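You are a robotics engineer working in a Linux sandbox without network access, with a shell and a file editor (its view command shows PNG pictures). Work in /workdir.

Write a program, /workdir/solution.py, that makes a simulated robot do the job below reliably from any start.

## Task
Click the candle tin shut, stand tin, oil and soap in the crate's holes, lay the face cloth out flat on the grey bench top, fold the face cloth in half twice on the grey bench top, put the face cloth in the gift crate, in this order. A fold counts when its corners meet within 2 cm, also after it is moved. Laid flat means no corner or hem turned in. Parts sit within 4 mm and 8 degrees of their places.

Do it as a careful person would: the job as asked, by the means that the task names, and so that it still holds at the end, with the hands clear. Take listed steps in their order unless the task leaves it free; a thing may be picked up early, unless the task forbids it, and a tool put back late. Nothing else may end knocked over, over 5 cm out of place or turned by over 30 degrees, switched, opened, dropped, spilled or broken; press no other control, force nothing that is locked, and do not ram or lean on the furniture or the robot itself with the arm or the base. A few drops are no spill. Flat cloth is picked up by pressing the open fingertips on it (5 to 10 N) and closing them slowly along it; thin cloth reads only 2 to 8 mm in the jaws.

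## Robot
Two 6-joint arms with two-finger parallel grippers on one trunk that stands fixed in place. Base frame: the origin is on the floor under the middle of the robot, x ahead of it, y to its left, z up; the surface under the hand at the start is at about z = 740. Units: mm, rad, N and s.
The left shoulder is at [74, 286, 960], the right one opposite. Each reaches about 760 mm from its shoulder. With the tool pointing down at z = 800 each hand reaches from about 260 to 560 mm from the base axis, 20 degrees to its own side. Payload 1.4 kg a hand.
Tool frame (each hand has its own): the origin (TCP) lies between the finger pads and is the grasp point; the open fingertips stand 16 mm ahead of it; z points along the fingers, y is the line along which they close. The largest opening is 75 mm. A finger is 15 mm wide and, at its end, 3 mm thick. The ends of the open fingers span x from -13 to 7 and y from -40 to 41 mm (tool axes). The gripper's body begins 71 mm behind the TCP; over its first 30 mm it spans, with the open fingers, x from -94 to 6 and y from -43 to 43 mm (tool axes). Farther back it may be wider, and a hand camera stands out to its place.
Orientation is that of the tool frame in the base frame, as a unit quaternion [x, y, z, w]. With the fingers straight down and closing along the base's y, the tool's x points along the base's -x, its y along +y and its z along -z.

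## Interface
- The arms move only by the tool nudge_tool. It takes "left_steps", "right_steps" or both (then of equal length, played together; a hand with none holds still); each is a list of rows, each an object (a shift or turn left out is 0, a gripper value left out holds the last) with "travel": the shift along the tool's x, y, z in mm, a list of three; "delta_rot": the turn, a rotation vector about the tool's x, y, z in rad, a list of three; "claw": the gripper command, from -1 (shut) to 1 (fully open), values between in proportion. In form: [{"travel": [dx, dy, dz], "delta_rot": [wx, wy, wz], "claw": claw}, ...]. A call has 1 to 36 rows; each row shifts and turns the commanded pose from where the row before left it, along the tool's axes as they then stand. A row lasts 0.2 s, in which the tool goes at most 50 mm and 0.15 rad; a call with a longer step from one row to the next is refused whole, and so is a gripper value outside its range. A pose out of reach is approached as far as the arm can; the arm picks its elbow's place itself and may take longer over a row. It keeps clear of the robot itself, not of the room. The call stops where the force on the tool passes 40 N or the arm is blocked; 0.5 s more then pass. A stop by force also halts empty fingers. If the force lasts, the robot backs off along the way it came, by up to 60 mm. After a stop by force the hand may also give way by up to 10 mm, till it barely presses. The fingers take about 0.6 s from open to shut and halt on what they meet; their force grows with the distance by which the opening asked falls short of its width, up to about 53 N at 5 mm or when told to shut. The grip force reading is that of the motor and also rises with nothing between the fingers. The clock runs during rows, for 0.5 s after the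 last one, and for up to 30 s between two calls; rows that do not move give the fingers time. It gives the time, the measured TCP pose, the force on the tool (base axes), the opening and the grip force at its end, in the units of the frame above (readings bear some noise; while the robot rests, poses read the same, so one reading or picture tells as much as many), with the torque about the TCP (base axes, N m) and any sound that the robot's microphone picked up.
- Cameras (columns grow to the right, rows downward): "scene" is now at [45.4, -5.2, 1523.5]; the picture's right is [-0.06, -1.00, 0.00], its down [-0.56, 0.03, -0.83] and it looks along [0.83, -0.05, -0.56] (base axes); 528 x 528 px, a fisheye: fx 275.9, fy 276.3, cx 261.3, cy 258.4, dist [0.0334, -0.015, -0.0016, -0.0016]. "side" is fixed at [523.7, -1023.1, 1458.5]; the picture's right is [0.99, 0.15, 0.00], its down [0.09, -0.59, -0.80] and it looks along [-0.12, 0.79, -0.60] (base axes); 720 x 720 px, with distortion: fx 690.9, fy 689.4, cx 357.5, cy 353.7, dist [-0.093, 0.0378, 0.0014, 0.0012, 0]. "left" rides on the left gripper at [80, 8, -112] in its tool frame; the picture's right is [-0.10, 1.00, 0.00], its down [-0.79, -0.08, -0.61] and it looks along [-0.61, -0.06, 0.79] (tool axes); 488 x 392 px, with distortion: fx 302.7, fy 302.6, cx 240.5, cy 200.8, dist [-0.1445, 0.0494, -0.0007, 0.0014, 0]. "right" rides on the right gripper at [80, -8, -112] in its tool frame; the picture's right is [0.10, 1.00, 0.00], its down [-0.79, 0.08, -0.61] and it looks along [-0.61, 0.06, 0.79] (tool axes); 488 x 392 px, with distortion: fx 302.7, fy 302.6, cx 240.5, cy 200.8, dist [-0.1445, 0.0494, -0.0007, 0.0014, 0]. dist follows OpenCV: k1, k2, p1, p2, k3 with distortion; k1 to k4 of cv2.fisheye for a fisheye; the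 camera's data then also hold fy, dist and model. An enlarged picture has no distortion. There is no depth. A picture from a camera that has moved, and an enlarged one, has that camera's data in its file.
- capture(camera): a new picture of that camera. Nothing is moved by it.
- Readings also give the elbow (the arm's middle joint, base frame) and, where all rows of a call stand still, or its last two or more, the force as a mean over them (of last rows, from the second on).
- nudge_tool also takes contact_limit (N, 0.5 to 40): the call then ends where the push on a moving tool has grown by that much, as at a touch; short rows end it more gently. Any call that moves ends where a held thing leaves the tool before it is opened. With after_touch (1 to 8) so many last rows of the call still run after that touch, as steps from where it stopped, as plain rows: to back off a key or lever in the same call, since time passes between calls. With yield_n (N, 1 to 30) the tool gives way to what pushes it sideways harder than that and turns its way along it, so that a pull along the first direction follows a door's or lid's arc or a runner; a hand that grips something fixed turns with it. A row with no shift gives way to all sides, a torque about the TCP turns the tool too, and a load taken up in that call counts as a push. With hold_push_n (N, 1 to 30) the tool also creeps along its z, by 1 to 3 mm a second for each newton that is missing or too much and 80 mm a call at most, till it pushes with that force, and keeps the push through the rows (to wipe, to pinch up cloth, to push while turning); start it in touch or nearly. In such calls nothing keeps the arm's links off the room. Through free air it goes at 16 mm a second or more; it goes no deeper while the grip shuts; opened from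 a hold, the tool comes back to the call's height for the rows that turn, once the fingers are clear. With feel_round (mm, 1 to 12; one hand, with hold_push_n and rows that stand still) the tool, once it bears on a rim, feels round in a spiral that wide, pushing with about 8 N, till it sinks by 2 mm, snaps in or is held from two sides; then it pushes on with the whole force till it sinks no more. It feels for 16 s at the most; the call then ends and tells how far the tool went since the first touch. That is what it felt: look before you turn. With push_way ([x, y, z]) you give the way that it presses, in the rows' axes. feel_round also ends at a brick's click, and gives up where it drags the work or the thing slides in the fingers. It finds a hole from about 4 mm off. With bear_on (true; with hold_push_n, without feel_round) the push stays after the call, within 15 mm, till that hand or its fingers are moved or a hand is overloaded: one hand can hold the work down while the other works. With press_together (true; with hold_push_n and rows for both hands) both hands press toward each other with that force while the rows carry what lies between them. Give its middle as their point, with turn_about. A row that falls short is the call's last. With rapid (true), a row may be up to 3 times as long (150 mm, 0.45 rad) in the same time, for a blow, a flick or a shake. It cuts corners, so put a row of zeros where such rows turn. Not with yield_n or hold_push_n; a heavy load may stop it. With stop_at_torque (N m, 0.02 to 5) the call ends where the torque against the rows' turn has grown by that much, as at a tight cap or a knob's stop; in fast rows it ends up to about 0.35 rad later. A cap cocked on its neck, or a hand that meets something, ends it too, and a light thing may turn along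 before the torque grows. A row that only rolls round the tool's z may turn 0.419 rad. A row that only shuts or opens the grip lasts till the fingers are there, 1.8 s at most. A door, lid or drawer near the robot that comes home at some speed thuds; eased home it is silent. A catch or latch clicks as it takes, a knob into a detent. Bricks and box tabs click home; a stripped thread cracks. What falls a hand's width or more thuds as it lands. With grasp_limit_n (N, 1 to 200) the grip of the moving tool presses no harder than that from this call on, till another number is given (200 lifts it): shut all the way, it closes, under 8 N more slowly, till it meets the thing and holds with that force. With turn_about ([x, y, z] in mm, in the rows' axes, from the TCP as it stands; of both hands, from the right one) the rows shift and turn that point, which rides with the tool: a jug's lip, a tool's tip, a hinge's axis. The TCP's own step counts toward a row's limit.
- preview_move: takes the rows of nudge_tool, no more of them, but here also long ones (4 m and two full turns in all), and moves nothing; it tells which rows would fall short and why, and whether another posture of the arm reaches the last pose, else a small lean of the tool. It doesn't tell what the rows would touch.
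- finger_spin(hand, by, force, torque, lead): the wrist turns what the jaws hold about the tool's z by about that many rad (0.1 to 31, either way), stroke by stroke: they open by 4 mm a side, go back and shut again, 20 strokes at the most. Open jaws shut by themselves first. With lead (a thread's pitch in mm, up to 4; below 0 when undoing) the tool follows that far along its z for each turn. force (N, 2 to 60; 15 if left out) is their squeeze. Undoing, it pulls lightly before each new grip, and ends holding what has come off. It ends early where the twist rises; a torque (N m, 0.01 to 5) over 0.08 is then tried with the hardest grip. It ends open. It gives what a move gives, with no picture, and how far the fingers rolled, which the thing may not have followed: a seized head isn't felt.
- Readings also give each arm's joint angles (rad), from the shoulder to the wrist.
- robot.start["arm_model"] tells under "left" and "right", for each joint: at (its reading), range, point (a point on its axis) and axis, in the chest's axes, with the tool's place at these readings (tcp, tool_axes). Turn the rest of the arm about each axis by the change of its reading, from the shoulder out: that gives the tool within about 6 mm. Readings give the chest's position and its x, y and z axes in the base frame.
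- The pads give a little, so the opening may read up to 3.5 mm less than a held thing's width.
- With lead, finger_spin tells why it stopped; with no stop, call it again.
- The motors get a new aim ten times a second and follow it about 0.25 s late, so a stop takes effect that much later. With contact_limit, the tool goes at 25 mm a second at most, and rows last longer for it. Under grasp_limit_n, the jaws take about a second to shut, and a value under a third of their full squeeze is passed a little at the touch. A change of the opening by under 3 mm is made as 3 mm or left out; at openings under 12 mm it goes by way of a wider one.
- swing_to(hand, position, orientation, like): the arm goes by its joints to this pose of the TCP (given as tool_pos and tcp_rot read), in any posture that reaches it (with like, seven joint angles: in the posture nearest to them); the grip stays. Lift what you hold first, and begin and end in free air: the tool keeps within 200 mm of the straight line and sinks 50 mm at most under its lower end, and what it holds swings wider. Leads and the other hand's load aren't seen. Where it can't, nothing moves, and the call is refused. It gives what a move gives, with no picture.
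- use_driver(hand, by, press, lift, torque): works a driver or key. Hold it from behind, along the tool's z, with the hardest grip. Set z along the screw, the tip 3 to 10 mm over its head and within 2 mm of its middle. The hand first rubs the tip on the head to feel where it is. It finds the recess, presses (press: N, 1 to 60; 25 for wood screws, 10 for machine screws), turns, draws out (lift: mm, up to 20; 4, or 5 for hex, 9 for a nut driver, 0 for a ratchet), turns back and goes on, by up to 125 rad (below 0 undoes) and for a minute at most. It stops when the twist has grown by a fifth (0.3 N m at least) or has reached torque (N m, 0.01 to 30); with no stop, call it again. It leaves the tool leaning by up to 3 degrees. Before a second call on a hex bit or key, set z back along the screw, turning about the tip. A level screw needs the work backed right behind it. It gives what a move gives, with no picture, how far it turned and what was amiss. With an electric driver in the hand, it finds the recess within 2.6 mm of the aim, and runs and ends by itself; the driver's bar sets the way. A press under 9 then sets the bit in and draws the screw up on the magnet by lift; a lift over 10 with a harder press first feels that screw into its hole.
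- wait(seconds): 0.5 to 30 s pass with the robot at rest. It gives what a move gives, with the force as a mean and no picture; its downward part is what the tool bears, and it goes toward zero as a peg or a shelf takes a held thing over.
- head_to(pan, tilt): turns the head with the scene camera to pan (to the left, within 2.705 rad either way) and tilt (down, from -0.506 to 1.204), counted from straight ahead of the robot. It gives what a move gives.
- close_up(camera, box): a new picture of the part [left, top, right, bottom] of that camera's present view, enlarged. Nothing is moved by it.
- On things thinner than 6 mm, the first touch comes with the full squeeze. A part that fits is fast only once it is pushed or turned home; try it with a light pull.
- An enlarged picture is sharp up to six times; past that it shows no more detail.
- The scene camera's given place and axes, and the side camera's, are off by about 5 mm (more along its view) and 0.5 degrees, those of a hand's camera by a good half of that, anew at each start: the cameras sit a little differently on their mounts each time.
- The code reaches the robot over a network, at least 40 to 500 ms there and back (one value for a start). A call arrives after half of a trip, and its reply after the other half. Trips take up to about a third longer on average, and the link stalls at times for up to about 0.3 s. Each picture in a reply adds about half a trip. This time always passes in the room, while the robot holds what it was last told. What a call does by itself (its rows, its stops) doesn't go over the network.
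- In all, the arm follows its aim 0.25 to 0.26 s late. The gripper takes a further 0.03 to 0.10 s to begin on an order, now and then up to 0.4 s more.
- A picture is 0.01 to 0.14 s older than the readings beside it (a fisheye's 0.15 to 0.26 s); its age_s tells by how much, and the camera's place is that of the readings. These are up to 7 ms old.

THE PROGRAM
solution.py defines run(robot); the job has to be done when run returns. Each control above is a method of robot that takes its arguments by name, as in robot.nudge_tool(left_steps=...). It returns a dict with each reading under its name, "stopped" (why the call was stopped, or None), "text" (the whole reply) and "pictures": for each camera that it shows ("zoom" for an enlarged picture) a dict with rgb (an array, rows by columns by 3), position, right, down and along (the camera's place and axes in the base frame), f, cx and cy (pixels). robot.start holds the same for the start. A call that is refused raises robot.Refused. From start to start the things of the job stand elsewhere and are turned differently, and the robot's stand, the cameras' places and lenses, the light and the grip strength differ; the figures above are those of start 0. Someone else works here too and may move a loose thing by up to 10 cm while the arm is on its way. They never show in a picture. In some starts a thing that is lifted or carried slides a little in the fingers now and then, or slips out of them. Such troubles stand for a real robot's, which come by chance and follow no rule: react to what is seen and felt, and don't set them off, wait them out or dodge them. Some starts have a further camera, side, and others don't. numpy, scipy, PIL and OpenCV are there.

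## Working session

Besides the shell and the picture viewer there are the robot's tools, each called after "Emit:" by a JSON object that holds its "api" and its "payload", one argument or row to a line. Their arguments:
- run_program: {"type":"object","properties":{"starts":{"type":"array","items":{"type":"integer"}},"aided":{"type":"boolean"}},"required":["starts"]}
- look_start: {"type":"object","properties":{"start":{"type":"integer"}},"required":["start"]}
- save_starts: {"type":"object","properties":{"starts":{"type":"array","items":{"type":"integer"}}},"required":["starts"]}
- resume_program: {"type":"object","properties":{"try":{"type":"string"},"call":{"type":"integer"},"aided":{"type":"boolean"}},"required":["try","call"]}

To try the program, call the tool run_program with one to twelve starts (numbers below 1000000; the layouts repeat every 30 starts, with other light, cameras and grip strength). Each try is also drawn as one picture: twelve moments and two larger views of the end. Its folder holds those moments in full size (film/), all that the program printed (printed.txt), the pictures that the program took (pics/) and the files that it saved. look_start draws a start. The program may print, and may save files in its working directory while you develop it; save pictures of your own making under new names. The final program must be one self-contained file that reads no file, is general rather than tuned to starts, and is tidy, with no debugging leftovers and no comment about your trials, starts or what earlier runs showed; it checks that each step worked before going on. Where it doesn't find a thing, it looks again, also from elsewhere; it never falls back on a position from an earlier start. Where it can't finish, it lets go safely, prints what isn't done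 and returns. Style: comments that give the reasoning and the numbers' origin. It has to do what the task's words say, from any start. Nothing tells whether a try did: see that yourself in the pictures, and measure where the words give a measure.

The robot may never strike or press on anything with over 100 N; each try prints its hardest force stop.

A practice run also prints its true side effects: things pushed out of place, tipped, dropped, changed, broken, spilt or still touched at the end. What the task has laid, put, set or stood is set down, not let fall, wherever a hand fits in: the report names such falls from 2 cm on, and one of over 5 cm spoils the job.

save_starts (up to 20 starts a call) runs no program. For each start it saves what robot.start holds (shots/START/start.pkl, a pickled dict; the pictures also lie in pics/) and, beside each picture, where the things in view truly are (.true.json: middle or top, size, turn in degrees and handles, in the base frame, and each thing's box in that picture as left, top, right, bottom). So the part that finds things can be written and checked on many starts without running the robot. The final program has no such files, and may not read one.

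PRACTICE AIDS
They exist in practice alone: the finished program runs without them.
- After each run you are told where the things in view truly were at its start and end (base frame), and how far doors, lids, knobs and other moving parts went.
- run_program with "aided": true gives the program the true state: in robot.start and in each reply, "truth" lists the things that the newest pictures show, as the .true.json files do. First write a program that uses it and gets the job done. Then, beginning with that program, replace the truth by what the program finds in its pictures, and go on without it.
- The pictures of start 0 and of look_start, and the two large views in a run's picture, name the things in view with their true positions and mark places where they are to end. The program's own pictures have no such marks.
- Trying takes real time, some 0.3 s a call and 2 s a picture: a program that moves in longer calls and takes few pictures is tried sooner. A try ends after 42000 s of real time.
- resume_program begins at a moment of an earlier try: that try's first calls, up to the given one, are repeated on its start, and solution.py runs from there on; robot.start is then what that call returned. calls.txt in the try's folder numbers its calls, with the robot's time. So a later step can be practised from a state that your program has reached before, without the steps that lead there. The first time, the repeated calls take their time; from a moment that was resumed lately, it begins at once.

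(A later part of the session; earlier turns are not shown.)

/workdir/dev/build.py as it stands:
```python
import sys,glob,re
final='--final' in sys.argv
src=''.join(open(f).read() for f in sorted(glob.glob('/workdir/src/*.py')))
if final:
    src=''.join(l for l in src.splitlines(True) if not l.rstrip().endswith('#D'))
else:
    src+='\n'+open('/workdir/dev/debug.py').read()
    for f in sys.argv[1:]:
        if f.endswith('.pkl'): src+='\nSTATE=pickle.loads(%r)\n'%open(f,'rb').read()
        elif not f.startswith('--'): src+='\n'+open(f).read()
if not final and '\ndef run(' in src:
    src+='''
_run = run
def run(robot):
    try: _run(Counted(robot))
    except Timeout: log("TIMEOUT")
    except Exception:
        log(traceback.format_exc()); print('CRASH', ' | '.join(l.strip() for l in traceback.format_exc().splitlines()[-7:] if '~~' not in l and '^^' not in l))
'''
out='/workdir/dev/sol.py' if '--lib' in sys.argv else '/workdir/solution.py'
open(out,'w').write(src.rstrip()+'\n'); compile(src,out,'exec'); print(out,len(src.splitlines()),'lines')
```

```bash
cd /workdir && cat src/65_cloth_work.py
```

```text
# ---------------------------------------------------- laying the cloth flat
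SQUARE = [(-15, -150), (285, -150), (285, 150), (-15, 150)]        # the flat cloth, from its held hem
INSET = 13.0            # a pinch this far from a hem has its outer finger on the bench beside it
UNROLL = (12, 3, 4)     # the drift with which such a pinch is let go


def pair_costs(rig, frames, free):
    """What it costs the two hands to hold a hem that runs through each frame."""
    return sum(np.min([holding(arm, frames, (0, 132 * arm.side), R, free, 0.0, 0.08)[1] for R, _ in closing_along(0)], 0)
               for arm in rig.arms)


def flat_sites(rig):
    """Places for the flat cloth, and their costs: those of folding it there, away from the robot."""
    sites = free_sites(rig, SQUARE, [(350, -150), (350, 150)], 3000)
    frames = np.array([sites @ pose([135, 0, 0], turn(2, k * QUARTER)) for k in range(4)])
    frames = frames[np.argmax(frames[..., 0, 0], 0), np.arange(len(sites))]
    costs = pair_costs(rig, frames @ pose([-125, 0, 0]), 0.0) + pair_costs(rig, frames @ pose([115, 0, 0]), 1.0)
    costs += 3 * abs(yaw_of(frames) + 0.1) + norm(frames[:, :2, 3] - (400, 180)) / 60
    best = np.argsort(costs)[:min(np.isfinite(costs).sum(), 700)]
    if not len(best):
        raise Trouble("there is no room on the bench for the cloth within both hands' reach")
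    return sites[best], costs[best]


def corner_spot(corner, hem, reach):
    """Where to pinch a corner, next to its edge `hem`, with fingertips that stand within `reach`."""
    inward = np.array([-hem[1], hem[0]]) * (1 if hem is corner.first else -1)
    if corner.angle < 1.1:          # a narrow tip is simply taken between the fingers
        return corner.xy + (reach + 8) * hem + 12 * inward
    return corner.xy + reach * (hem / np.tan(min(corner.angle, 2.0) / 2) + inward)


def hem_pairs(outline):
    """Pairs of corners with what may be a hem between them, each with its merit. One of them may
    be turned under: that still opens the cloth far enough to show a better hem."""
    pairs = []
    for a, b in permutations(outline.corners, 2):
        length, edge = norm(b.xy - a.xy), outline.edge(a.index, b.index)
        bow = abs(cross2(edge - a.xy, unit(b.xy - a.xy))).max()
        if CLOTH - 90 < length < CLOTH + 15 and bow < 38:
            merit = np.clip(sorted((a.merit, b.merit)), -1, 2.5) @ (0.6, 0.4)
            if outline.area > 0.8 * CLOTH ** 2:
                merit -= abs(a.angle - QUARTER) + abs(b.angle - QUARTER)
            pairs.append((merit - bow / 25 - max(CLOTH - 15 - length, 0) / 50, a, b))
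    return pairs


def plan_hem_lay(rig, outline, a, b, sites, costs, across=0.2):
    """Both hands take a hem by its corners, let the cloth hang and draw it out over the bench."""
    opening = 38.0 if outline.area > 0.8 * CLOTH ** 2 else 33.0
    spots = [corner_spot(a, a.first, opening / 2 + 5), corner_spot(b, b.second, opening / 2 + 5)]
    start = standing(np.mean(spots, 0), bearing(spots[1] - spots[0]) + QUARTER)
    half = norm(spots[1] - spots[0]) / 2
    # The ridge that a pinch raises takes some cloth; wrinkles in the hem give some back.
    wide = half - 8 + np.clip((CLOTH - norm(b.xy - a.xy)) / 2, 0, 6)
    grips = closing_along(0) + closing_along(QUARTER, across)       # it buckles badly on the bias
    pinches = [Pinch((0, side * half), (0, side * wide), grips, opening) for side in (1, -1)]
    # The hands travel farther than they sink, so that the cloth is drawn taut behind them.
    lay = [(325, 330), (320, 285), (265, 240), (185, 160), (110, 82), (55, 30), (22, 10), (0, 2)]
    return plan_carry(rig, start, pinches, [(5, 40), (60, 180), (90, 320)],
                      sites, costs + 0.5 * (sites[:, 0, 0] > 0), lay, 0.6)


def plan_turn_over(rig, a, b, sites, costs):
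    """Takes a hem of the open cloth and lays it out upside down. The hem's flap then lies on top,
    where it unrolls by itself, and the next hem to be taken is the other one."""
    start = edge_frame(a.xy, b.xy) @ pose([INSET, 0, 0])
    half = norm(b.xy - a.xy) / 2 - 16
    pinches = [Pinch((0, side * half), (0, side * (half + 2)), closing_along(0), 36.0) for side in (1, -1)]
    lay = [(-315, 320), (-310, 275), (-255, 230), (-178, 155), (-105, 82), (-52, 36), (-20, 20), (0, 14)]
    sites = sites @ pose([29, 0, 0], turn(2, np.pi))
    swerve = abs(wrap(yaw_of(sites) - yaw_of(start)))
    return plan_carry(rig, start, pinches, [(5, 40), (50, 180), (60, 315)], sites, costs + 0.5 * swerve, lay, 0.3)


def plan_corner_lay(rig, corner, home, askew, clearance=22):
    """One hand lets the cloth hang from a corner. Drawn out sideways from there it lies doubled
    along its diagonal, as a triangle with two hems free."""
    inward = unit(corner.first + corner.second)
    start = standing(corner.xy + 29 * inward, bearing(inward))
    grips = closing_along(QUARTER, askew) + closing_along(QUARTER / 2, 0.5) + closing_along(-QUARTER / 2, 0.5)
    plans = []
    for side in (1, -1):        # the side of the track on which the triangle's apex comes to lie
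        sites = free_sites(rig, [(-20, 0), (255, 125 * side), (385, -135 * side)], [(440, -70), (440, 70)], 3000, clearance)
        costs = norm(apply(sites, [(200, 0, 0)])[:, 0, :2] - home) / 100 + 1 - side * sites[:, :2, 1] @ unit(home)
        best, yaw = np.argsort(costs)[:200], -side * QUARTER
        lay = [(420, 410, yaw), (420, 350, yaw), (330, 220, yaw), (220, 110, 0.9 * yaw), (100, 35, 0.7 * yaw), (0, 8, 0.5 * yaw)]
        plans.append(plan_carry(rig, start, [Pinch((0, 0), (0, 0), grips, 36.0)],
                                [(5, 40), (60, 200), (100, 400)], sites[best], costs[best], lay))
    return cheapest(plans)


def smooth_corners(rig, outline):
    """Strokes the ends of the shortest hem apart, where pinches have left it wrinkled."""
    k = np.argmin(outline.sides)
    points = np.roll(outline.rim[outline.quad], -k, 0)
    for corner, other, beyond in (points[[0, 1, 3]], points[[1, 0, 2]]):
        out = unit(corner - other)
        stroke(rig, corner - 14 * out + 12 * unit(beyond - corner), out * ((CLOTH - outline.sides[k]) / 2 + 4), LAYER)


def lay_flat(rig, rng):
    """Lays the cloth out again and again until it is seen to lie flat: by a hem if one shows, else
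    by a corner. A little chance in the choice keeps it from repeating a move that leads nowhere."""
    sites, costs = flat_sites(rig)
    home, last, stuck, area = apply(sites[0], (135, 0, 0))[:2], np.zeros(2), 0, 0.0
    smoothed = missed = False
    for _ in range(16):
        outline = look_at_cloth(rig)
        if outline.lies_flat():
            return outline
        budget()  #D
        smoothed = not smoothed and outline.lies_flat(40)
        stuck = stuck + 1 if abs(outline.area - area) < 0.08 * CLOTH ** 2 else 0
        area, carry = outline.area, None
        try:
            if smoothed:
                smooth_corners(rig, outline)
                continue
            opened, drift = area > 0.8 * CLOTH ** 2, (0, 14, 0)
            pairs = [(merit + rng.normal(0, 0.1 + 0.2 * min(stuck, 2)) - 2 * (norm((a.xy + b.xy) / 2 - last) < 90), a, b)
                     for merit, a, b in hem_pairs(outline)]
            for merit, a, b in sorted(pairs, key=lambda pair: -pair[0])[:4]:
                if carry is None and opened and merit > -1.3:
                    carry = plan_turn_over(rig, a, b, sites, costs)
                    drift = UNROLL if carry else drift
                    log("turn over", a.xy, b.xy, merit, bool(carry))  #D
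                if carry is None and merit > -1.3 and (stuck < 2 or opened):
                    carry = plan_hem_lay(rig, outline, a, b, sites, costs)
                    log("hem", a.xy, b.xy, merit, bool(carry))  #D
            # Hung from any point, the cloth's lowest point is a real corner: so the far end comes next.
            for corner in sorted(outline.corners, key=lambda c: rng.normal(0, 0.2) - c.merit + 2 * (norm(c.xy - last) < 60))[:5]:
                if carry is None:
                    carry, stuck = plan_corner_lay(rig, corner, home, 1.0 * missed), 0
                    log("corner", corner.xy, corner.merit, bool(carry))  #D
            if carry is None:
                break
            log_carry(carry)  #D
            carry.run(drift)
            last, missed = carry.site[:2, 3], False
        except Trouble as trouble:
            log("trouble", trouble)  #D
            missed = not missed
    raise Trouble("the cloth would not lie flat")


# -------------------------------------------------------- folding the cloth

def middle_of(edge):
    return edge[np.argmin(abs(norm(edge - edge[0]) - norm(edge - edge[-1])))]


def tilted_along(line):
    """Grips whose jaws close along a line, at several tilts; the carry keeps the one it begins with."""
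    return [(tool(line + way, tilt), 0.4 * abs(tilt)) for way in (QUARTER, -QUARTER) for tilt in (0, 0.25, 0.5, 0.7)]


def edge_frame(left, right):
    return standing((left + right) / 2, bearing(left - right) - QUARTER)


def near_first(outline):
    """The four corners, anticlockwise from the left end of the edge that is nearest to the robot."""
    return np.roll(outline.rim[outline.quad], -np.argmin([middle_of(edge)[0] for edge in outline.edges]), 0)


def plan_first_fold(rig, corners, drag, aside):
    """Draws the cloth so far towards the robot, then lifts its near hem over to the far one, in an
    arc so low that it drags no more. Held 60 mm high, the hem reaches 22 mm less far."""
    a, b, c, d = corners
    half = norm(a - b) / 2 - 16
    pinches = [Pinch((0, y * half), (0, y * (half + 1)), tilted_along(0), 36.0) for y in (1, -1)]
    lift = [(0, 30), (min(22 - drag, 0), 60)] if drag else [(22, 30)]
    lift += [(62 - drag, 75), (110 - drag, 90)]
    return plan_carry(rig, edge_frame(a, b) @ pose([INSET, 0, 0]), pinches, lift,
                      (edge_frame(d, c) @ pose([-60 - drag, aside, 0]))[None], np.zeros(1), [(-62, 74), (-22, 43), (0, 18)])


def fold_once(rig, outline, aside=0.0, drift=UNROLL):
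    """Both hands carry the near hem over to the far one. The pinch drags the cloth by a varying
    amount, so each hand looks at its far corner before it lets go."""
    a, b, c, d = corners = near_first(outline)
    ahead, left = edge_frame(d, c)[:2, :2].T
    # The second fold needs the strip's middle within about 450 mm, and all of it on the bench.
    room = min((apply(inv(rig.bench), at_height([a + d, b + c], 0) / 2)[:, 0].min() + BENCH[0] - 30)
               / (ahead @ rig.bench[:2, 0]), (c + d)[0] / 2 - 75 - 450)
    drags = [drag for drag in np.arange(min(room, 130), 25, -25)] + [0]
    carry, drag = next(((carry, drag) for drag in drags for carry in [plan_first_fold(rig, corners, drag, aside)] if carry),
                       (None, 0))
    if carry is None:
        raise Trouble("the hands cannot fold the cloth where it lies")
    log("drag", drag)  #D

    def aim():
        misses = []
        for arm, corner in zip(rig.arms, (d, c)):
            view = rig.hand_view(arm)
            corner = lying_corner(view, corner - (11 + drag) * ahead, ahead, arm.side * left)
            save_view(rig, view, "f1_hand", corner=corner)  #D
            # The unrolled corner comes to lie 40 mm ahead of the fingertips and 15 mm outside them.
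            misses.append(np.array([ahead, left]) @ (corner - fingertips(arm.T)[:2]) - (40, 15 * arm.side - aside))
        misses = np.array(misses)
        log("aim", misses.ravel())  #D
        sideways = misses[:, 1].mean()
        misses[:, 1] = sideways + np.clip(misses[:, 1] - sideways, -2, 2)       # the hem does not stretch
        rig.move({arm: shifted(arm.T, at_height(miss @ (ahead, left), 0)) for arm, miss in zip(rig.arms, misses)}, 5)

    watch(rig, carry, "f1", edge_frame(d, c) @ pose([-drag, 0, 0]), (a, b, c, d))  #D
    carry.run(drift, aim=aim)


def plan_second_fold(rig, outline, side, inside=70.0, slide=30.0):
    """Plans to carry the strip's left end (side +1) or right end (-1) over to the other. Gives the
    plan, and the open corners at the end that is taken and at the other."""
    a, b, c, d = near_first(outline)
    taken, other = (d, c) if side > 0 else (c, d)
    hem = standing(taken, bearing(other - taken))
    start = hem @ pose([0, -side * inside, 0])
    site = start @ pose([norm(other - taken) - 25, 0, 0])
    for back in (0.6, 0.4, 0.2, 0.02):       # leaning back at the end, as far as the arm reaches
        plan = plan_scoop(rig, start, [site], *turning_over(norm(other - taken) - 25, back), 44.0, 1.05, slide)
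        if plan:
            plan.back, plan.cost = back, plan.cost - back
            return plan, taken, other
    return None, taken, other


def turning_over(span, back):
    """The rows that lift a scooped edge, from 20 mm within it, and that lay it down upside down."""
    return ([(20, 26, 0, 1.05), (0.16 * span, 55, 0, 0.75), (0.32 * span, 88, 0, 0.2), (0.52 * span, 105, 0, -0.5 * back)],
            [(-0.28 * span, 86, 0, -back), (-0.1 * span, 52, 0, -back), (0, 28, 0, -back)])


def fold_again(rig, scoop, taken, other, side, slack=6.0):
    """The finger shoves the strip before it gets under, so it is drawn taut again, and where its
    other end then lies tells how much of it is within the jaws."""
    arm, start = scoop.arm, scoop.start
    ahead, outward = start[:2, 0], side * start[:2, 1]
    watch(rig, scoop, "f2", standing(other, yaw_of(start)))  #D
    try:
        scoop.pinch()
        trace(rig, "shut")  #D
        lift, lay = turning_over(norm(other - taken) - 25, scoop.back)
        rig.move({arm: scoop.riding(stations(start, [(8, 24, 0, 1.05)]))}, 8, rest=1)
        trace(rig, "taut")  #D
        view = rig.close_view(at_height(other - 60 * ahead, TABLE), 150)
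        corner = lying_corner(view, other - 10 * ahead, ahead, outward, 2 * LAYER)
        save_view(rig, view, "f2_head", corner=corner)  #D
        within = norm(other - taken) - (corner - fingertips(arm.T)[:2]) @ ahead
        log("within", within, "corner moved", np.array([ahead, outward]) @ (corner - other))  #D
        site = shifted(start, at_height(corner - taken - (within + slack) * ahead, 0))
        scoop.lead(lift, site, lay).follow(0, None)
        trace(rig, "laid")  #D
    finally:
        scoop.let_go()


def plan_stow(rig, outline, side, sites, inside=60.0, lean=1.05, hangs=(0.35, 0.7), push=0.0):
    """Takes the stack by its open end, which lies opposite to the side that was carried over. The
    hand leans as far at the end, and comes as low, as the crate's walls let it."""
    a, b, c, d = near_first(outline)
    corner, folded = (c, b) if side > 0 else (d, a)
    start = standing(corner + inside * unit(folded - corner), bearing(folded - corner) - side * QUARTER)
    sites = [site @ pose([-48, -side * (75 - inside), 0]) for site in sites]
    for (last, level), hang in product(((0.7, 24), (0.5, 24), (0.7, 34), (0.5, 34), (0.3, 30), (0.5, 44)), hangs):
        lift = [(50, 55, 0, lean), (65, 125, 0, (lean + hang) / 2), (80, 215, 0, hang)]
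        ahead = 45 * np.sin(hang) - 15          # how much farther ahead the leaning hand lets it hang
        lay = [(122 - ahead, 215, 0, hang), (122 - ahead, 175, 0, hang), (118 - ahead, 138, 0, hang),
               (85 - ahead / 2, 110, 0, (2 * hang + last) / 3), (45, 78, 0, last), (10 - push, level + 24, 0, last)]
        lay += [(-push, level + 6, 0, last)] * bool(push) + [(0, level, 0, last)]
        plan = plan_scoop(rig, start, sites, lift, lay, 50.0, lean, 38.0)
        if plan:
            plan.back = (last, level, hang)  #D
            return plan


def stow(rig, scoop):
    try:
        scoop.pinch()
        trace(rig, "shut")  #D
        scoop.follow(0, scoop.top)
        trace(rig, "hung")  #D
        scoop.follow(scoop.top, None)
        trace(rig, "laid")  #D
    finally:
        scoop.let_go()
```

```bash
cd /workdir && cat src/52_crate.py && cat dev/debug.py dev/common.py dev/c10.py dev/r2.py dev/y1.py dev/y2.py
```

```text
# ------------------------------------------------------- sliding the crate
# Where the crate's holes or bay are out of reach, or it stands where the cloth is to be folded, a
# hand pinches its wall and slides it over the bench. At the end it is slid back.
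WALL_OPENING = 19.0

Drag = namedtuple("Drag", "arm grip path blocking cost")


def wall_grips():
    """TCP poses in the crate's frame with the jaws across a wall and the fingertips above the block."""
    x, y = CRATE.X - CRATE.WALL / 2, CRATE.Y - CRATE.WALL / 2
    spots = [((along * x, side * y), 0.0) for side in (1, -1) for along in (-0.8, -0.4, 0, 0.35, 0.78)]
    spots += [((side * x, along * y), np.pi / 2) for side in (1, -1) for along in (-0.72, -0.35, 0, 0.35, 0.72)]
    grips = [(at_height(xy, CRATE.BLOCK_TOP + 3), tool(line + way, tilt))
             for xy, line in spots for way in (0, np.pi) for tilt in (0, 0.3, 0.55, 0.75, 0.9)]
    return np.array([pose(tips - FINGERTIP * R[:, 2] + 6 * abs(R[2, 0]) * UP, R) for tips, R in grips])


def swept(path):
    return [solid(T, (-CRATE.X, CRATE.X), (-CRATE.Y, CRATE.Y), (-10, 100)) for T in path]


def overhang(rig, crates):
    """How far the crate, at each of these poses, stands out beyond the bench's edges."""
    return (abs(apply(inv(rig.bench) @ crates, CRATE.hulls[0][:4])[..., :2]) - BENCH).max((-1, -2))


def cloth_points(rig):
    return np.array([at_height((x, y) + turn(2, yaw)[:2, :2] @ p, TABLE + 10) for x, y, yaw, a, b, *_ in rig.cloth
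                     for p in along_loop(rectangle(a, b, 0)[:, :2], 25)[0]]).reshape(-1, 3)


def plan_drag(rig, goals, costs):
    """The cheapest straight slide of the crate to one of the goals, or None. Loose things that it
    would meet cost extra, as they have to be moved first; cloth on the bench must not be met."""
    crate, grips = rig.places[CRATE], wall_grips()
    loose = [thing for thing in rig.places if thing is not CRATE and not is_seated(rig, thing)]
    cloth = cloth_points(rig)
    cloth = cloth[:0] if len(cloth) and distance(cloth.mean(0), swept([crate])) < 0 else cloth
    costs = costs + norm((goals - crate)[:, :3, 3]) / 500 + abs(wrap(yaw_of(goals) - yaw_of(crate))) / 2
    costs = np.where(overhang(rig, goals) < max(overhang(rig, crate), -12) + 2, costs, np.inf)
    # A grip near the line through the crate's middle has the least twist to bear.
    tilts = np.arcsin(norm(grips[:, :2, 2]))
    choices = {}
    for arm in rig.arms:
        within = np.nonzero(np.minimum(arm.slack(crate @ grips), arm.slack(backed(crate @ grips, 25, 30))) > 0.04)[0]
        room = rig.room(arm, crate @ grips[within], WALL_OPENING, rig.other(arm).rest,
                        rig.things() + rig.cloth + [rig.wall()]) if len(within) else np.zeros(0)
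        choices[arm] = within[room > 1.5]
    best = Drag(None, None, None, None, np.inf)
    for goal, cost in sorted(zip(goals, costs), key=lambda pair: pair[1])[:400]:
        if cost >= best.cost:
            break
        path = np.concatenate([crate[None], between(crate, goal, int(rows_needed(crate, goal, 30)) + 2)])

        def met(points, radius):
            return distance(points, swept(path[1:])) < np.minimum(distance(points, swept(path[:1])) - 2, radius + 25)

        blocking = [thing for thing in loose if met(apply(rig.places[thing], thing.middle), 1.3 * thing.radius)]
        for arm, ks in choices.items() if not met(cloth, 0).any() else ():
            lever = abs(cross2(grips[ks, :2, 3], unit((inv(crate) @ goal)[:2, 3])))
            slack = arm.slack(path[:, None] @ grips[ks]).min(0)
            total = cost + 0.8 * len(blocking) + 0.5 * tilts[ks] + lever / 300 + np.where(slack > 0.04, 0, np.inf)
            solids = rig.things(but=[thing for thing in rig.places if thing not in loose or thing in blocking])
            for k in np.argsort(total)[:4]:
                if total[k] < best.cost and rig.room(arm, path @ grips[ks[k]], WALL_OPENING, rig.other(arm).rest,
                                                     solids + [rig.wall()]).min() > 8:
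                    best = Drag(arm, grips[ks[k]], path, blocking, total[k])
    return best if best.arm else None


def nearby_crates(rig):
    """Poses that the crate might be slid to."""
    rng, crate, n = np.random.default_rng(4), rig.places[CRATE], 8000
    size = rng.uniform(0.15, 1, n)
    return pose(crate[:3, 3] + at_height(rng.normal(0, 190, (n, 2)) * size[:, None], 0),
                turn(2, yaw_of(crate) + rng.uniform(-1.3, 1.3, n) * size))


def slide_crate(rig, goals, costs):
    """Slides the crate to the best of the goals; if a loose thing is in the way, moves that instead."""
    drag = plan_drag(rig, goals, costs)
    if drag is None:
        raise NoWay("the crate cannot be slid to a better place")
    if drag.blocking:
        return move_thing(rig, drag.blocking[0], rig.places[drag.blocking[0]][:3, 3], swept(drag.path))
    arm, crate = drag.arm, rig.places[CRATE]
    log("drag", arm.name, fmt(crate @ drag.grip), fmt(crate), "->", fmt(drag.path[-1]), drag.cost)  #D
    T = crate @ drag.grip
    rig.travel({arm: backed(T, 25, 30), rig.other(arm): rig.other(arm).rest}, WALL_OPENING)
    view = rig.hand_view(arm)
    if fit_edges(view, CRATE, crate, PLACED, rig.things(but=[CRATE]) + rig.cloth, None, 4).share < 0.35:
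        raise Trouble("the crate is not where it was")
    rig.crate_home = crate if rig.crate_home is None else rig.crate_home
    seated = [thing for thing in (TIN, OIL, SOAP) if is_seated(rig, thing)]
    try:
        rig.move({arm: backed(T, 8, 14)}, 20)
        if settle(rig, arm, T, contact_limit=8):
            raise Trouble("the fingers met something at the crate's wall")
        rig.still([arm], [-1, None], grasp_limit_n=200)
        log("wall", arm.opening, arm.force)  #D
        if not 1.5 < arm.opening < CRATE.WALL + 3:
            raise Trouble("the crate's wall is not in the fingers")
        hold = inv(crate) @ arm.T
        rig.move({arm: drag.path[1:] @ hold}, 16)
        rig.move({arm: drag.path[-1] @ hold}, 16)
        log("dragged", arm.opening, arm.force, fmt(arm.T @ inv(hold)))  #D
        rig.places[CRATE] = standing((arm.T @ inv(hold))[:2, 3], yaw_of(arm.T @ inv(hold)))
        rig.places.update({thing: seat_of(rig, thing) for thing in seated})
    finally:
        rig.still([arm], [claw_for(WALL_OPENING), None])
        rig.move({arm: [backed(arm.T, 8, 18), backed(arm.T, 25, 35)]}, 15)


def beyond_reach(crates, points, reach):
    """By how much points of the crate, at each of its poses, are farther than `reach` from both arms."""
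    spots = apply(crates, at_height(points, 0))[..., :2]
    return np.maximum(np.min([norm(spots - arm_base(side)[:2]) for side in (1, -1)], 0) - reach, 0).sum(-1)


def restore_crate(rig):
    """Slides the crate back, if it has been moved, to well within the 5 cm and 30 degrees allowed."""
    for _ in range(5):
        look_round(rig, [])
        home, crate = rig.crate_home, rig.places[CRATE]
        if home is None or norm((crate - home)[:3, 3]) < 25 and abs(wrap(yaw_of(crate) - yaw_of(home))) < 0.25:
            return
        goals = np.concatenate([between(crate, home, 30)[15:], nearby_crates(rig)])
        try:
            slide_crate(rig, goals, norm((goals - home)[:, :3, 3]) / 25 + 4 * abs(wrap(yaw_of(goals) - yaw_of(home))))
        except Trouble as trouble:
            log("trouble", trouble)  #D
            continue
    raise Trouble("the crate is not back in its place")

# ---- development only
import os, pickle, time, traceback
np.set_printoptions(precision=1, suppress=True, linewidth=190)
DEBUG = {'n': 0, 'rig': None, 'show': True, 'dir': '.', 'ims': None}
def now():
    return DEBUG['rig'].time if DEBUG['rig'] is not None else 0.0
def log(*a):
    line = '%6.1f ' % now() + ' '.join('%.2f' % x if isinstance(x, (float, np.floating)) else str(x) for x in a)
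    if DEBUG['rig'] is None: print(line)
    else: open('log.txt', 'a').write(line + '\n')
def save_image(im, name):
    DEBUG['n'] += 1
    if DEBUG['ims'] is not None: DEBUG['ims'].append(im); return
    os.makedirs(DEBUG['dir'] + '/dbg', exist_ok=True)
    cv2.imwrite('%s/dbg/%03d_%s.jpg' % (DEBUG['dir'], DEBUG['n'], name.replace(' ', '_')), im[..., ::-1], [cv2.IMWRITE_JPEG_QUALITY, 90])
def show(view, points, name, note=''):
    if not DEBUG['show']: return
    im = view.rgb.astype(np.uint8).copy()
    for p in np.clip(view.pixels(points), -1e4, 1e4).reshape(-1, 2): cv2.circle(im, (int(p[0] * 8), int(p[1] * 8)), 5, (0, 255, 255), -1, cv2.LINE_AA, 3)
    cv2.putText(im, '%s %s t=%.0f' % (name, '%.2f' % note if isinstance(note, (float, np.floating)) else note, now()), (4, 14), 0, 0.45, (255, 255, 0), 1, cv2.LINE_AA)
    save_image(im, name)
def fmt(T):
    return '%s %s' % (T[:3, 3], np.degrees(tool_angles(T[:3, :3])) if T[2, 2] < 0.2 else np.degrees([yaw_of(T), lean_of(T)]))
def true_thing(T, name):
    for t in T or []:
        if t['name'].endswith(name) and 'centre' in t: return t
STATE = None
class Counted:
    def __init__(s, r): s._r = r; s.start = r.start; s.Refused = r.Refused; s.n = STATE['n'] if STATE else 0
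    def __getattr__(s, k):
        f = getattr(s._r, k)
        def g(**kw):
            s.n += 1; return f(**kw)
        return g
def all_things(): return {t.name: t for t in (CRATE, LID, OPEN_TIN, TIN, OIL, SOAP)}
def checkpoint(rig, tag, **extra):
    """Call right after a call that gives readings."""
    if not hasattr(rig.robot, 'n'): return
    hp = dict(rig.head_picture); hp['rgb'] = np.zeros((1, 1, 3), np.uint8)
    S = dict(n=rig.robot.n, arms=[dict(a.__dict__, held=a.held.name if a.held else None, lens=dict(a.lens, rgb=np.zeros((1, 1, 3), np.uint8))) for a in rig.arms], head_error=rig.head_error, bench=rig.bench,
             places={k.name: v for k, v in rig.places.items()}, cloth=rig.cloth, head_picture=hp, extra=extra, time=rig.time,
             more={k: v for k, v in rig.__dict__.items() if k in ('crate_home','tin_shut','lid_on','heard')})
    pickle.dump(S, open('state_%s.pkl' % tag, 'wb')); log('CHECKPOINT', tag, 'call', rig.robot.n)
def restore(robot):
    rig = Rig.__new__(Rig); S = STATE; rig.robot = robot; rig.arms = []
    for d in S['arms']:
        a = Arm.__new__(Arm); a.__dict__.update(d); a.lens = d.get('lens'); a.held = all_things().get(d['held']); rig.arms.append(a)
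    for a in rig.arms:
        if a.lens: a.lens['rgb'] = np.zeros((392, 488, 3), np.uint8)
    rig.head_error, rig.bench, rig.cloth, rig.head_picture, rig.time = S['head_error'], S['bench'], S['cloth'], S['head_picture'], S['time']
    rig.head_picture['rgb'] = np.zeros((528, 528, 3), np.uint8); rig.__dict__.update(S.get('more', {}))
    rig.places = {all_things()[k]: v for k, v in S['places'].items()}; rig.truth = None; rig.start = robot.start; DEBUG['rig'] = rig
    rig.__dict__.update(S['extra'].get('attrs', {}))
    return rig
SIDE_CAM = {}
def side_shot(rig, point, half, name='side'):
    if 'pic' not in SIDE_CAM: SIDE_CAM['pic'] = rig.picture('side')
    v = View(SIDE_CAM['pic'], camera_pose(SIDE_CAM['pic']))
    pic = rig.picture('side', v.box(np.asarray(point, float), half)); show(View(pic, camera_pose(pic)), np.zeros((0, 3)), 's_' + name)
def gauge(rig):
    if 'tc' not in DEBUG: DEBUG['tc'] = STATE['extra'].get('tc') if STATE else true_thing(rig.start.get('truth'), 'crate')
    tc = true_thing(rig.truth, 'crate') or DEBUG['tc']
    return rig.places[CRATE] @ inv(standing(tc['centre'], np.radians(tc['yaw']))) if tc else np.eye(4)
def true_corners(rig):
    t = true_thing(rig.truth, 'cloth')
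    return apply(gauge(rig), t['own_corners']) if t else np.zeros((0, 3))
def ints(a): return np.round(a).astype(int).tolist()
def save_view(rig, v, name, **kw):
    save_image(v.rgb.astype(np.uint8), name)
    pickle.dump(dict(rgb=v.rgb.astype(np.uint8), focal=v.focal, centre=v.centre, radial=v.radial, tangential=v.tangential, T=v.T, bench=rig.bench, crate=rig.places[CRATE], C=true_corners(rig), arms=[a.T for a in rig.arms], openings=[a.opening for a in rig.arms], **kw), open('dbg/%03d_%s.pkl' % (DEBUG['n'], name), 'wb'))
def watch(rig, carry, name, F, corners=None):
    log_carry(carry); C = true_corners(rig)
    if not len(C): return
    if corners is not None: DEBUG['idx'] = [int(np.argmin(norm(C[:, :2] - q))) for q in corners]
    ia, ib, ic, id_ = DEBUG['idx']; order = DEBUG['idx'] if name == 'f1' else [ic, ib, ia, id_] if DEBUG['side'] > 0 else [id_, ia, ib, ic]
    DEBUG['frame'] = (F, order, name, sorted(carry.holds, key=lambda a: -a.side), carry); trace(rig, 'before')
def trace(rig, tag):
    if 'frame' not in DEBUG or not len(true_corners(rig)): return
    F, order, name, arms, carry = DEBUG['frame']
    if name == 'st' and tag in ('hung', 'laid', 'after'): F = carry.site
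    C = apply(inv(F), true_corners(rig)[order]); P = C[:, :2]
    log('  T', name, tag, [a.opening for a in arms], ints(C), [ints(apply(inv(F), fingertips(a.T))) for a in arms] if tag != 'after' else
        'RES L %s R %s' % (ints(C[0] - C[3]), ints(C[1] - C[2])) if name == 'f1' else 'RES %s SPREAD %.0f' % (ints(P[1:] - P[0]), norm(P[:, None] - P).max()))
    if name + ' ' + tag in DEBUG.get('hand', ()): save_view(rig, rig.hand_view(arms[0]), name + '_hand_' + tag, F=F, order=order)
    if name + ' ' + tag in DEBUG.get('head', ()): save_view(rig, rig.close_view(fingertips(arms[0].T), 150), name + '_head_' + tag, F=F, order=order)
    if tag == 'after': del DEBUG['frame']
def draw_outline(o, size=390, C=(), note=''):
    half = max(norm(o.rim - o.centre).max() + 15, 130); cell = 2 * half / size
    im, grid = plan_view(o.view, o.view.rgb, o.centre, half, cell, TABLE + 3); im = np.ascontiguousarray(im[::-1, ::-1]).astype(np.uint8)
    P = lambda p: tuple(int(v) for v in (o.centre + half - np.asarray(p)[:2])[::-1] / cell)
    for p in o.rim[::2]: cv2.circle(im, P(p), 0, (0, 255, 255))
    for c in o.corners:
        if c.merit < -1.5: continue
        cv2.line(im, P(c.xy), P(c.xy + 20 * c.first), (0, 255, 0)); cv2.line(im, P(c.xy), P(c.xy + 20 * c.second), (0, 255, 0))
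        q = np.clip(P(c.xy - 6 * (c.first + c.second)), (0, 10), size - 30); cv2.putText(im, '%.1f' % c.merit, tuple(map(int, q)), 0, .5, (255, 255, 255), 1, cv2.LINE_AA)
    for p in C: cv2.circle(im, P(p), 3, (0, 0, 255), -1)
    cv2.putText(im, note, (4, size - 6), 0, .55, (255, 255, 0), 1, cv2.LINE_AA)
    return im
def show_cloth(rig, o):
    C = true_corners(rig); t = true_thing(rig.truth, 'cloth') or {}
    log('CLOTH area %.2f' % (o.area / CLOTH ** 2), 'sides', o.sides.round(), 'true', t.get('lies_open'), norm(C - np.roll(C, -1, 0))[:4].round(), t.get('top_z'))
    save_image(draw_outline(o, 390, C, 't=%.0f a=%.2f' % (now(), o.area / CLOTH ** 2)), 'cloth')
    v = o.view; pickle.dump(dict(rgb=v.rgb.astype(np.uint8), f=v.focal[0], cx=v.centre[0] + .5, cy=v.centre[1] + .5, T=v.T, bench=rig.bench, crate=rig.places[CRATE], C=C, truth=t), open('dbg/%03d_cloth.pkl' % DEBUG['n'], 'wb'))
def variant(tag):
    """A number of its own for each of several tries that run at once."""
    os.makedirs('/workdir/dev/locks', exist_ok=True)
    for k in range(1000):
        try: os.mkdir('/workdir/dev/locks/%s_%d' % (tag, k)); return k
        except FileExistsError: pass
WALL0 = time.time()
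def wall(): return time.time() - WALL0
class Timeout(BaseException): pass
def budget():
    if wall() > DEBUG.get('wall', 1e9): raise Timeout()
def log_carry(c):
    if isinstance(c, Scoop): return log('scoop', c.arm.name, np.degrees(tool_angles(c.R))[:2].round().tolist(), fmt(c.start), '->', fmt(c.site), c.cost, 'back', getattr(c, 'back', None), 'slack', c.slack())
    log('carry', [(a.name, np.degrees(tool_angles(h.R))[:2].round().tolist()) for a, h in c.holds.items()], fmt(c.start), '->', fmt(c.site), c.cost, 'rows', len(c.frames))
def place_items(rig):
    G=gauge(rig)
    for n,th in (('candle tin',OPEN_TIN),('bottle',OIL),('cube',SOAP),('lid',LID)):
        t=true_thing(rig.start['truth'],n)
        if t: rig.places[th]=G@standing(t['centre'],np.radians(t['yaw']))
def cp(rig,tag,**kw): rig.park(); rig.note(rig.robot.wait(seconds=.5)); gauge(rig); checkpoint(rig,tag,tc=DEBUG['tc'],**kw)
def cycle(rig,o,rng,n):
    side=DEBUG['side']=1; DEBUG['hand']=('f2 down','f2 laid','st down','st laid'); DEBUG['head']=('f2 laid',)
    fold_once(rig,o,aside=-5.); o=look_at_cloth(rig,2); trace(rig,'after'); cp(rig,'half%d'%n,idx=DEBUG['idx'])
    P=dict(inside=float(rng.choice([65,75])),slide=float(rng.choice([26,36]))); log('VAR2',P)
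    plan,taken,other=plan_second_fold(rig,o,side,**P)
    if plan is None: return log('no second fold')
    fold_again(rig,plan,taken,other,side); o=look_at_cloth(rig,4); trace(rig,'after'); cp(rig,'quarter%d'%n,idx=DEBUG['idx'])
    C=true_corners(rig)[:,:2]
    if norm(C[:,None]-C).max()>45 and 'dry' not in DEBUG: return
    P=dict(inside=float(rng.choice([50,65])),lean=float(rng.choice([1.05,1.17])),push=float(rng.choice([0,18])),hangs=[(.35,.7),(.7,)][rng.integers(2)]); log('VAR3',P)
    plan=plan_stow(rig,o,side,[rig.places[CRATE]@pose(BAY,turn(2,k*QUARTER)) for k in range(4)],**P) if wall()>DEBUG['bay'] else None; inbay=bool(plan)
    if plan is None:
        sites=free_sites(rig,[(-95,-95),(95,-95),(95,95),(-95,95)],[(-130,0),(110,0)],3000); sites=sites[np.argsort(norm(sites[:,:2,3]-(440,0))/100+abs(yaw_of(sites)-1.))[:40:5]]
        plan=plan_stow(rig,o,side,sites,**P)
    if plan is None: return log('no stow')
    watch(rig,plan,'st',plan.start); stow(rig,plan); o=look_at_cloth(rig,4,TABLE+5*inbay); trace(rig,'after'); log('inbay',inbay)
    return inbay
def run(robot):
    DEBUG['wall']=2800; DEBUG['bay']=1900
    if STATE: rig=restore(robot); rig.note(rig.robot.wait(seconds=.5)); rng=np.random.default_rng(0)
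    else: rig=Rig(robot); survey(rig); place_items(rig); cp(rig,'cal'); rng=np.random.default_rng(variant('c10'))
    for n in range(4):
        o=lay_flat(rig,rng); cp(rig,'flat%d'%n)
        try:
            if cycle(rig,o,rng,n): break
        except Exception: log(traceback.format_exc()); DEBUG.pop('frame',0)
        if 'dry' in DEBUG: break
_put_in=put_in
def put_in(rig,arm,base,target,mouth):
    if base is CRATE and wall()<DEBUG['reps']:
        rng=np.random.default_rng(int(rig.time))
        for k in range(3):
            DEBUG.update(once=True,way=k%2,miss=at_height((0,2.,2.)[k]*heading(rng.uniform(0,7)),0)); log('TRIAL',k,DEBUG['miss'])
            log('RESULT',arm.held.name,k,_put_in(rig,arm,base,target,mouth) is not None); DEBUG['again']=True
        for k in ('once','way','miss'): del DEBUG[k]
    try: return _put_in(rig,arm,base,target,mouth)
    finally: DEBUG['again']=False
def run(robot):
    DEBUG['wall']=1500; DEBUG['reps']=1150
    rig=Rig(robot); survey(rig); rng=np.random.default_rng(0)
    look_round(rig,loose_things(rig)); cp(rig,'cal')
    fill_crate(rig,rng); cp(rig,'filled'); restore_crate(rig); print('done',rig.time,wall())
import sys,glob,pickle; sys.path.insert(0,'/workdir/dev')
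from sol import *
def load(f):
    d=pickle.load(open(f,'rb'))
    if 'focal' in d:
        v=View.__new__(View); v.rgb=d['rgb'].astype(np.float32); v.shape=v.rgb.shape[:2]; v.size=np.array(v.rgb.shape[1::-1]); v.focal=d['focal']; v.centre=d['centre']; v.fisheye=False; v.radial=d['radial']; v.tangential=d['tangential']; v.T=d['T']; v.bench=d['bench']; v.screens=[]
    else: v=View(d,d['T'],d['bench'])
    return d,v
if __name__=='__main__':
  for r in sorted(glob.glob('/workdir/runs/026_start*')):
    A=sorted(glob.glob(r+'/dbg/*.pkl'))
    for i,a in enumerate(A):
        if 'f1_hand' in a and 'f1_hand' in A[i+1]:
            d0,v0=load(A[i-1]); dl,_=load(a); dr,_=load(A[i+1]); d1,v1=load(A[i+2])
            o=Outline(v0); cs=near_first(o); idx=[int(np.argmin(norm(d0['C'][:,:2]-q))) for q in cs]
            F=edge_frame(cs[3],cs[2]); L=lambda p:apply(inv(F),p)
            look=L(dl['C'][idx]); end=L(d1['C'][idx]); seen=L(at_height([dl['corner'],dr['corner']],740))
            o1=Outline(v1,2); q=L(at_height(near_first(o1),740)); rim=L(at_height(o1.rim,740))
            W=[end[k,0]-rim[abs(rim[:,1]-end[k,1]+25*np.sign(end[k,1]))<10,0].min() for k in (3,2)]
            e=[end[0,0]-end[3,0],end[1,0]-end[2,0]]
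            tips=L(np.array([fingertips(T) for T in dl['arms']]))
            print(r[-7:],'see err',ints(seen[:,:2]-look[[3,2],:2]),'bottom moved',ints((end-look)[[3,2],:2]),'hand at look',ints(tips[:,0]-look[[3,2],0]),'W',ints(W),'e',ints(e),'e+2W',ints(np.array(e)+2*np.array(W)))
from y1 import *
from util import mont
ims=[]; cases=[]
for r in sorted(glob.glob('/workdir/runs/026_start*')+glob.glob('/workdir/runs/024_start*')):
    for a in sorted(glob.glob(r+'/dbg/*cloth.pkl')):
        d,v=load(a); C=d['C']; t=d['truth']
        if len(C)<4: continue
        D=norm(C[:,None,:2]-C[None,:,:2])
        if .47<t['lies_open']<.6 and (np.sort(D,1)[:,1]<36).all() and D.max()>270:
            o=Outline(v,2); q=near_first(o); F=edge_frame(q[3],q[2])
            for k,sg in ((3,1),(2,-1)):
                pair=C[np.argsort(norm(C[:,:2]-q[k]))[:2]]
                if norm(pair[0,:2]-q[k])<25: cases.append((a,v,q[k],F[:2,0],sg*F[:2,1],pair[np.argsort(pair[:,2])],2))
        elif t['lies_open']<.34 and D.max()<36:
            o=Outline(v,4); Q=o.rim[o.quad]; k=np.argmin(norm(Q-C[:,:2].mean(0)))
            cases.append((a,v,Q[k],unit(Q[k]-Q[k-1]),unit(Q[k]-Q[k-3]),C[np.argsort(C[:,2])],4))
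if __name__=='__main__':
  for a,v,c,u,w,C,n in cases[int(sys.argv[1]):][:30]:
    s=np.arange(-50,20,.27); z=740+(14 if n==2 else 22)
    g=at_height(c+s[::-1,None,None]*u+s[None,:,None]*w,z); im=v.sample(v.rgb,v.pixels(g)); R=im[...,0]; m=np.median(R[-60:,:60]); im=np.dstack([np.clip(128+500*np.log(R/m)+80,0,255)]*3).astype(np.uint8)
    for i,p in enumerate(C):
        p=v.on_level(v.pixels(p),z)[:2]-c; cv2.circle(im,(int((p@w+50)/.27),int((20-p@u)/.27)),3,[(0,0,255),(0,255,255),(255,255,0),(255,0,0)][3 if i==len(C)-1 else i],-1)
    ims.append(im)
  print(len(cases)); mont(ims,'/workdir/dev/m1.png',6,260)
```

```bash
cd /workdir && python3 dev/build.py --lib >/dev/null; python3 dev/y1.py 2>&1 | cut -c1-200; grep -h -E "drag|aim|T f1" runs/026_start4/log.txt | head -14 | cut -c1-220
```

```text
start10 see err [[-7, 4], [-4, 2]] bottom moved [[5, 5], [18, 12]] hand at look [-60, -64] W [154, 154] e [-8, -22] e+2W [299, 285]
start14 see err [[-13, 1], [-7, 0]] bottom moved [[19, -1], [19, -1]] hand at look [-72, -69] W [153, 151] e [-17, -21] e+2W [289, 281]
start17 see err [[-8, 2], [-8, 0]] bottom moved [[2, 2], [15, 2]] hand at look [-50, -60] W [140, 151] e [9, -7] e+2W [289, 296]
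start20 see err [[-2, 7], [1, 4]] bottom moved [[8, -2], [5, 2]] hand at look [-59, -52] W [147, 144] e [-11, -12] e+2W [283, 276]
start20 see err [[-1, 4], [0, 5]] bottom moved [[24, 1], [17, 4]] hand at look [-62, -68] W [149, 158] e [-22, -34] e+2W [277, 282]
start21 see err [[0, -1], [1, 6]] bottom moved [[0, 1], [18, 7]] hand at look [-65, -57] W [144, 146] e [-7, -18] e+2W [280, 274]
start22 see err [[-8, 3], [-3, 2]] bottom moved [[1, 2], [13, 8]] hand at look [-67, -58] W [142, 147] e [3, -7] e+2W [287, 286]
start22 see err [[-8, 0], [-3, 4]] bottom moved [[0, 0], [9, 3]] hand at look [-47, -51] W [136, 148] e [7, 0] e+2W [279, 296]
start26 see err [[3, 2], [-15, -13]] bottom moved [[12, 2], [2, 0]] hand at look [-48, -64] W [135, 148] e [5, -24] e+2W [276, 272]
start26 see err [[2, 4], [2, 4]] bottom moved [[5, -1], [12, 5]] hand at look [-54, -52] W [145, 148] e [-9, -14] e+2W [280, 282]
start37 see err [[1, 5], [-1, 5]] bottom moved [[22, -22], [1, -18]] hand at look [-60, -64] W [151, 147] e [-20, -19] e+2W [283, 274]
_start4 see err [[0, 5], [0, 4]] bottom moved [[16, -4], [10, -3]] hand at look [-56, -52] W [144, 143] e [-16, 0] e+2W [272, 285]
_start4 see err [[-1, 6], [-2, 3]] bottom moved [[22, -1], [13, 4]] hand at look [-62, -54] W [144, 147] e [-5, -4] e+2W [283, 290]
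start40 see err [[-5, 6], [-6, 2]] bottom moved [[0, 0], [7, 3]] hand at look [-52, -55] W [150, 149] e [-3, -5] e+2W [297, 293]
_start7 see err [[-3, 4], [-2, 3]] bottom moved [[23, -3], [17, 0]] hand at look [-64, -62] W [151, 146] e [-27, -16] e+2W [276, 276]
 187.4 drag 97.12
 187.4   T f1 before [36.5, 36.2] [[-207, 141, 3], [-199, -154, 3], [93, -150, 7], [89, 145, 11]] [[-467, 313, 243], [-361, -682, 244]]
 194.6   T f1 down [36.5, 36.2] [[-207, 141, 3], [-199, -154, 3], [93, -150, 7], [89, 145, 11]] [[-189, 128, 9], [-185, -135, 13]]
 200.6   T f1 pinched [4.2, 3.8] [[-190, 138, 2], [-185, -146, 1], [72, -157, 6], [77, 141, 10]] [[-189, 123, 1], [-184, -132, 7]]
 206.1 aim [15.3 -0.7 11.7 -4.4]
 208.8   T f1 laid [4.2, 3.8] [[-50, 140, 19], [-55, -148, 14], [3, -156, 7], [8, 137, 9]] [[-47, 126, 17], [-48, -139, 24]]
 218.7   T f1 after [36.2, 35.8] [[-8, 138, 14], [2, -154, 14], [3, -157, 7], [8, 137, 10]] RES L [-16, 1, 4] R [0, 3, 7]
 383.2 drag 83.42
 383.2   T f1 before [36.0, 35.5] [[-208, 151, 3], [-210, -148, 3], [81, -148, 3], [79, 145, 3]] [[-485, 292, 243], [-319, -701, 246]]
 390.1   T f1 down [36.0, 35.5] [[-208, 151, 3], [-210, -148, 3], [81, -148, 3], [79, 145, 3]] [[-190, 138, 10], [-193, -125, 14]]
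 395.3   T f1 pinched [3.5, 4.0] [[-199, 145, 2], [-186, -142, 1], [69, -148, 3], [69, 149, 3]] [[-189, 134, 2], [-192, -123, 7]]
 400.8 aim [20.5  5.2 11.9  3.5]
 403.7   T f1 laid [3.5, 3.8] [[-57, 134, 13], [-45, -150, 18], [6, -143, 3], [20, 142, 3]] [[-44, 131, 19], [-47, -135, 23]]
 413.6   T f1 after [36.3, 36.3] [[15, 136, 12], [4, -152, 13], [7, -144, 3], [19, 144, 3]] RES L [-5, -8, 9] R [-4, -8, 10]
```

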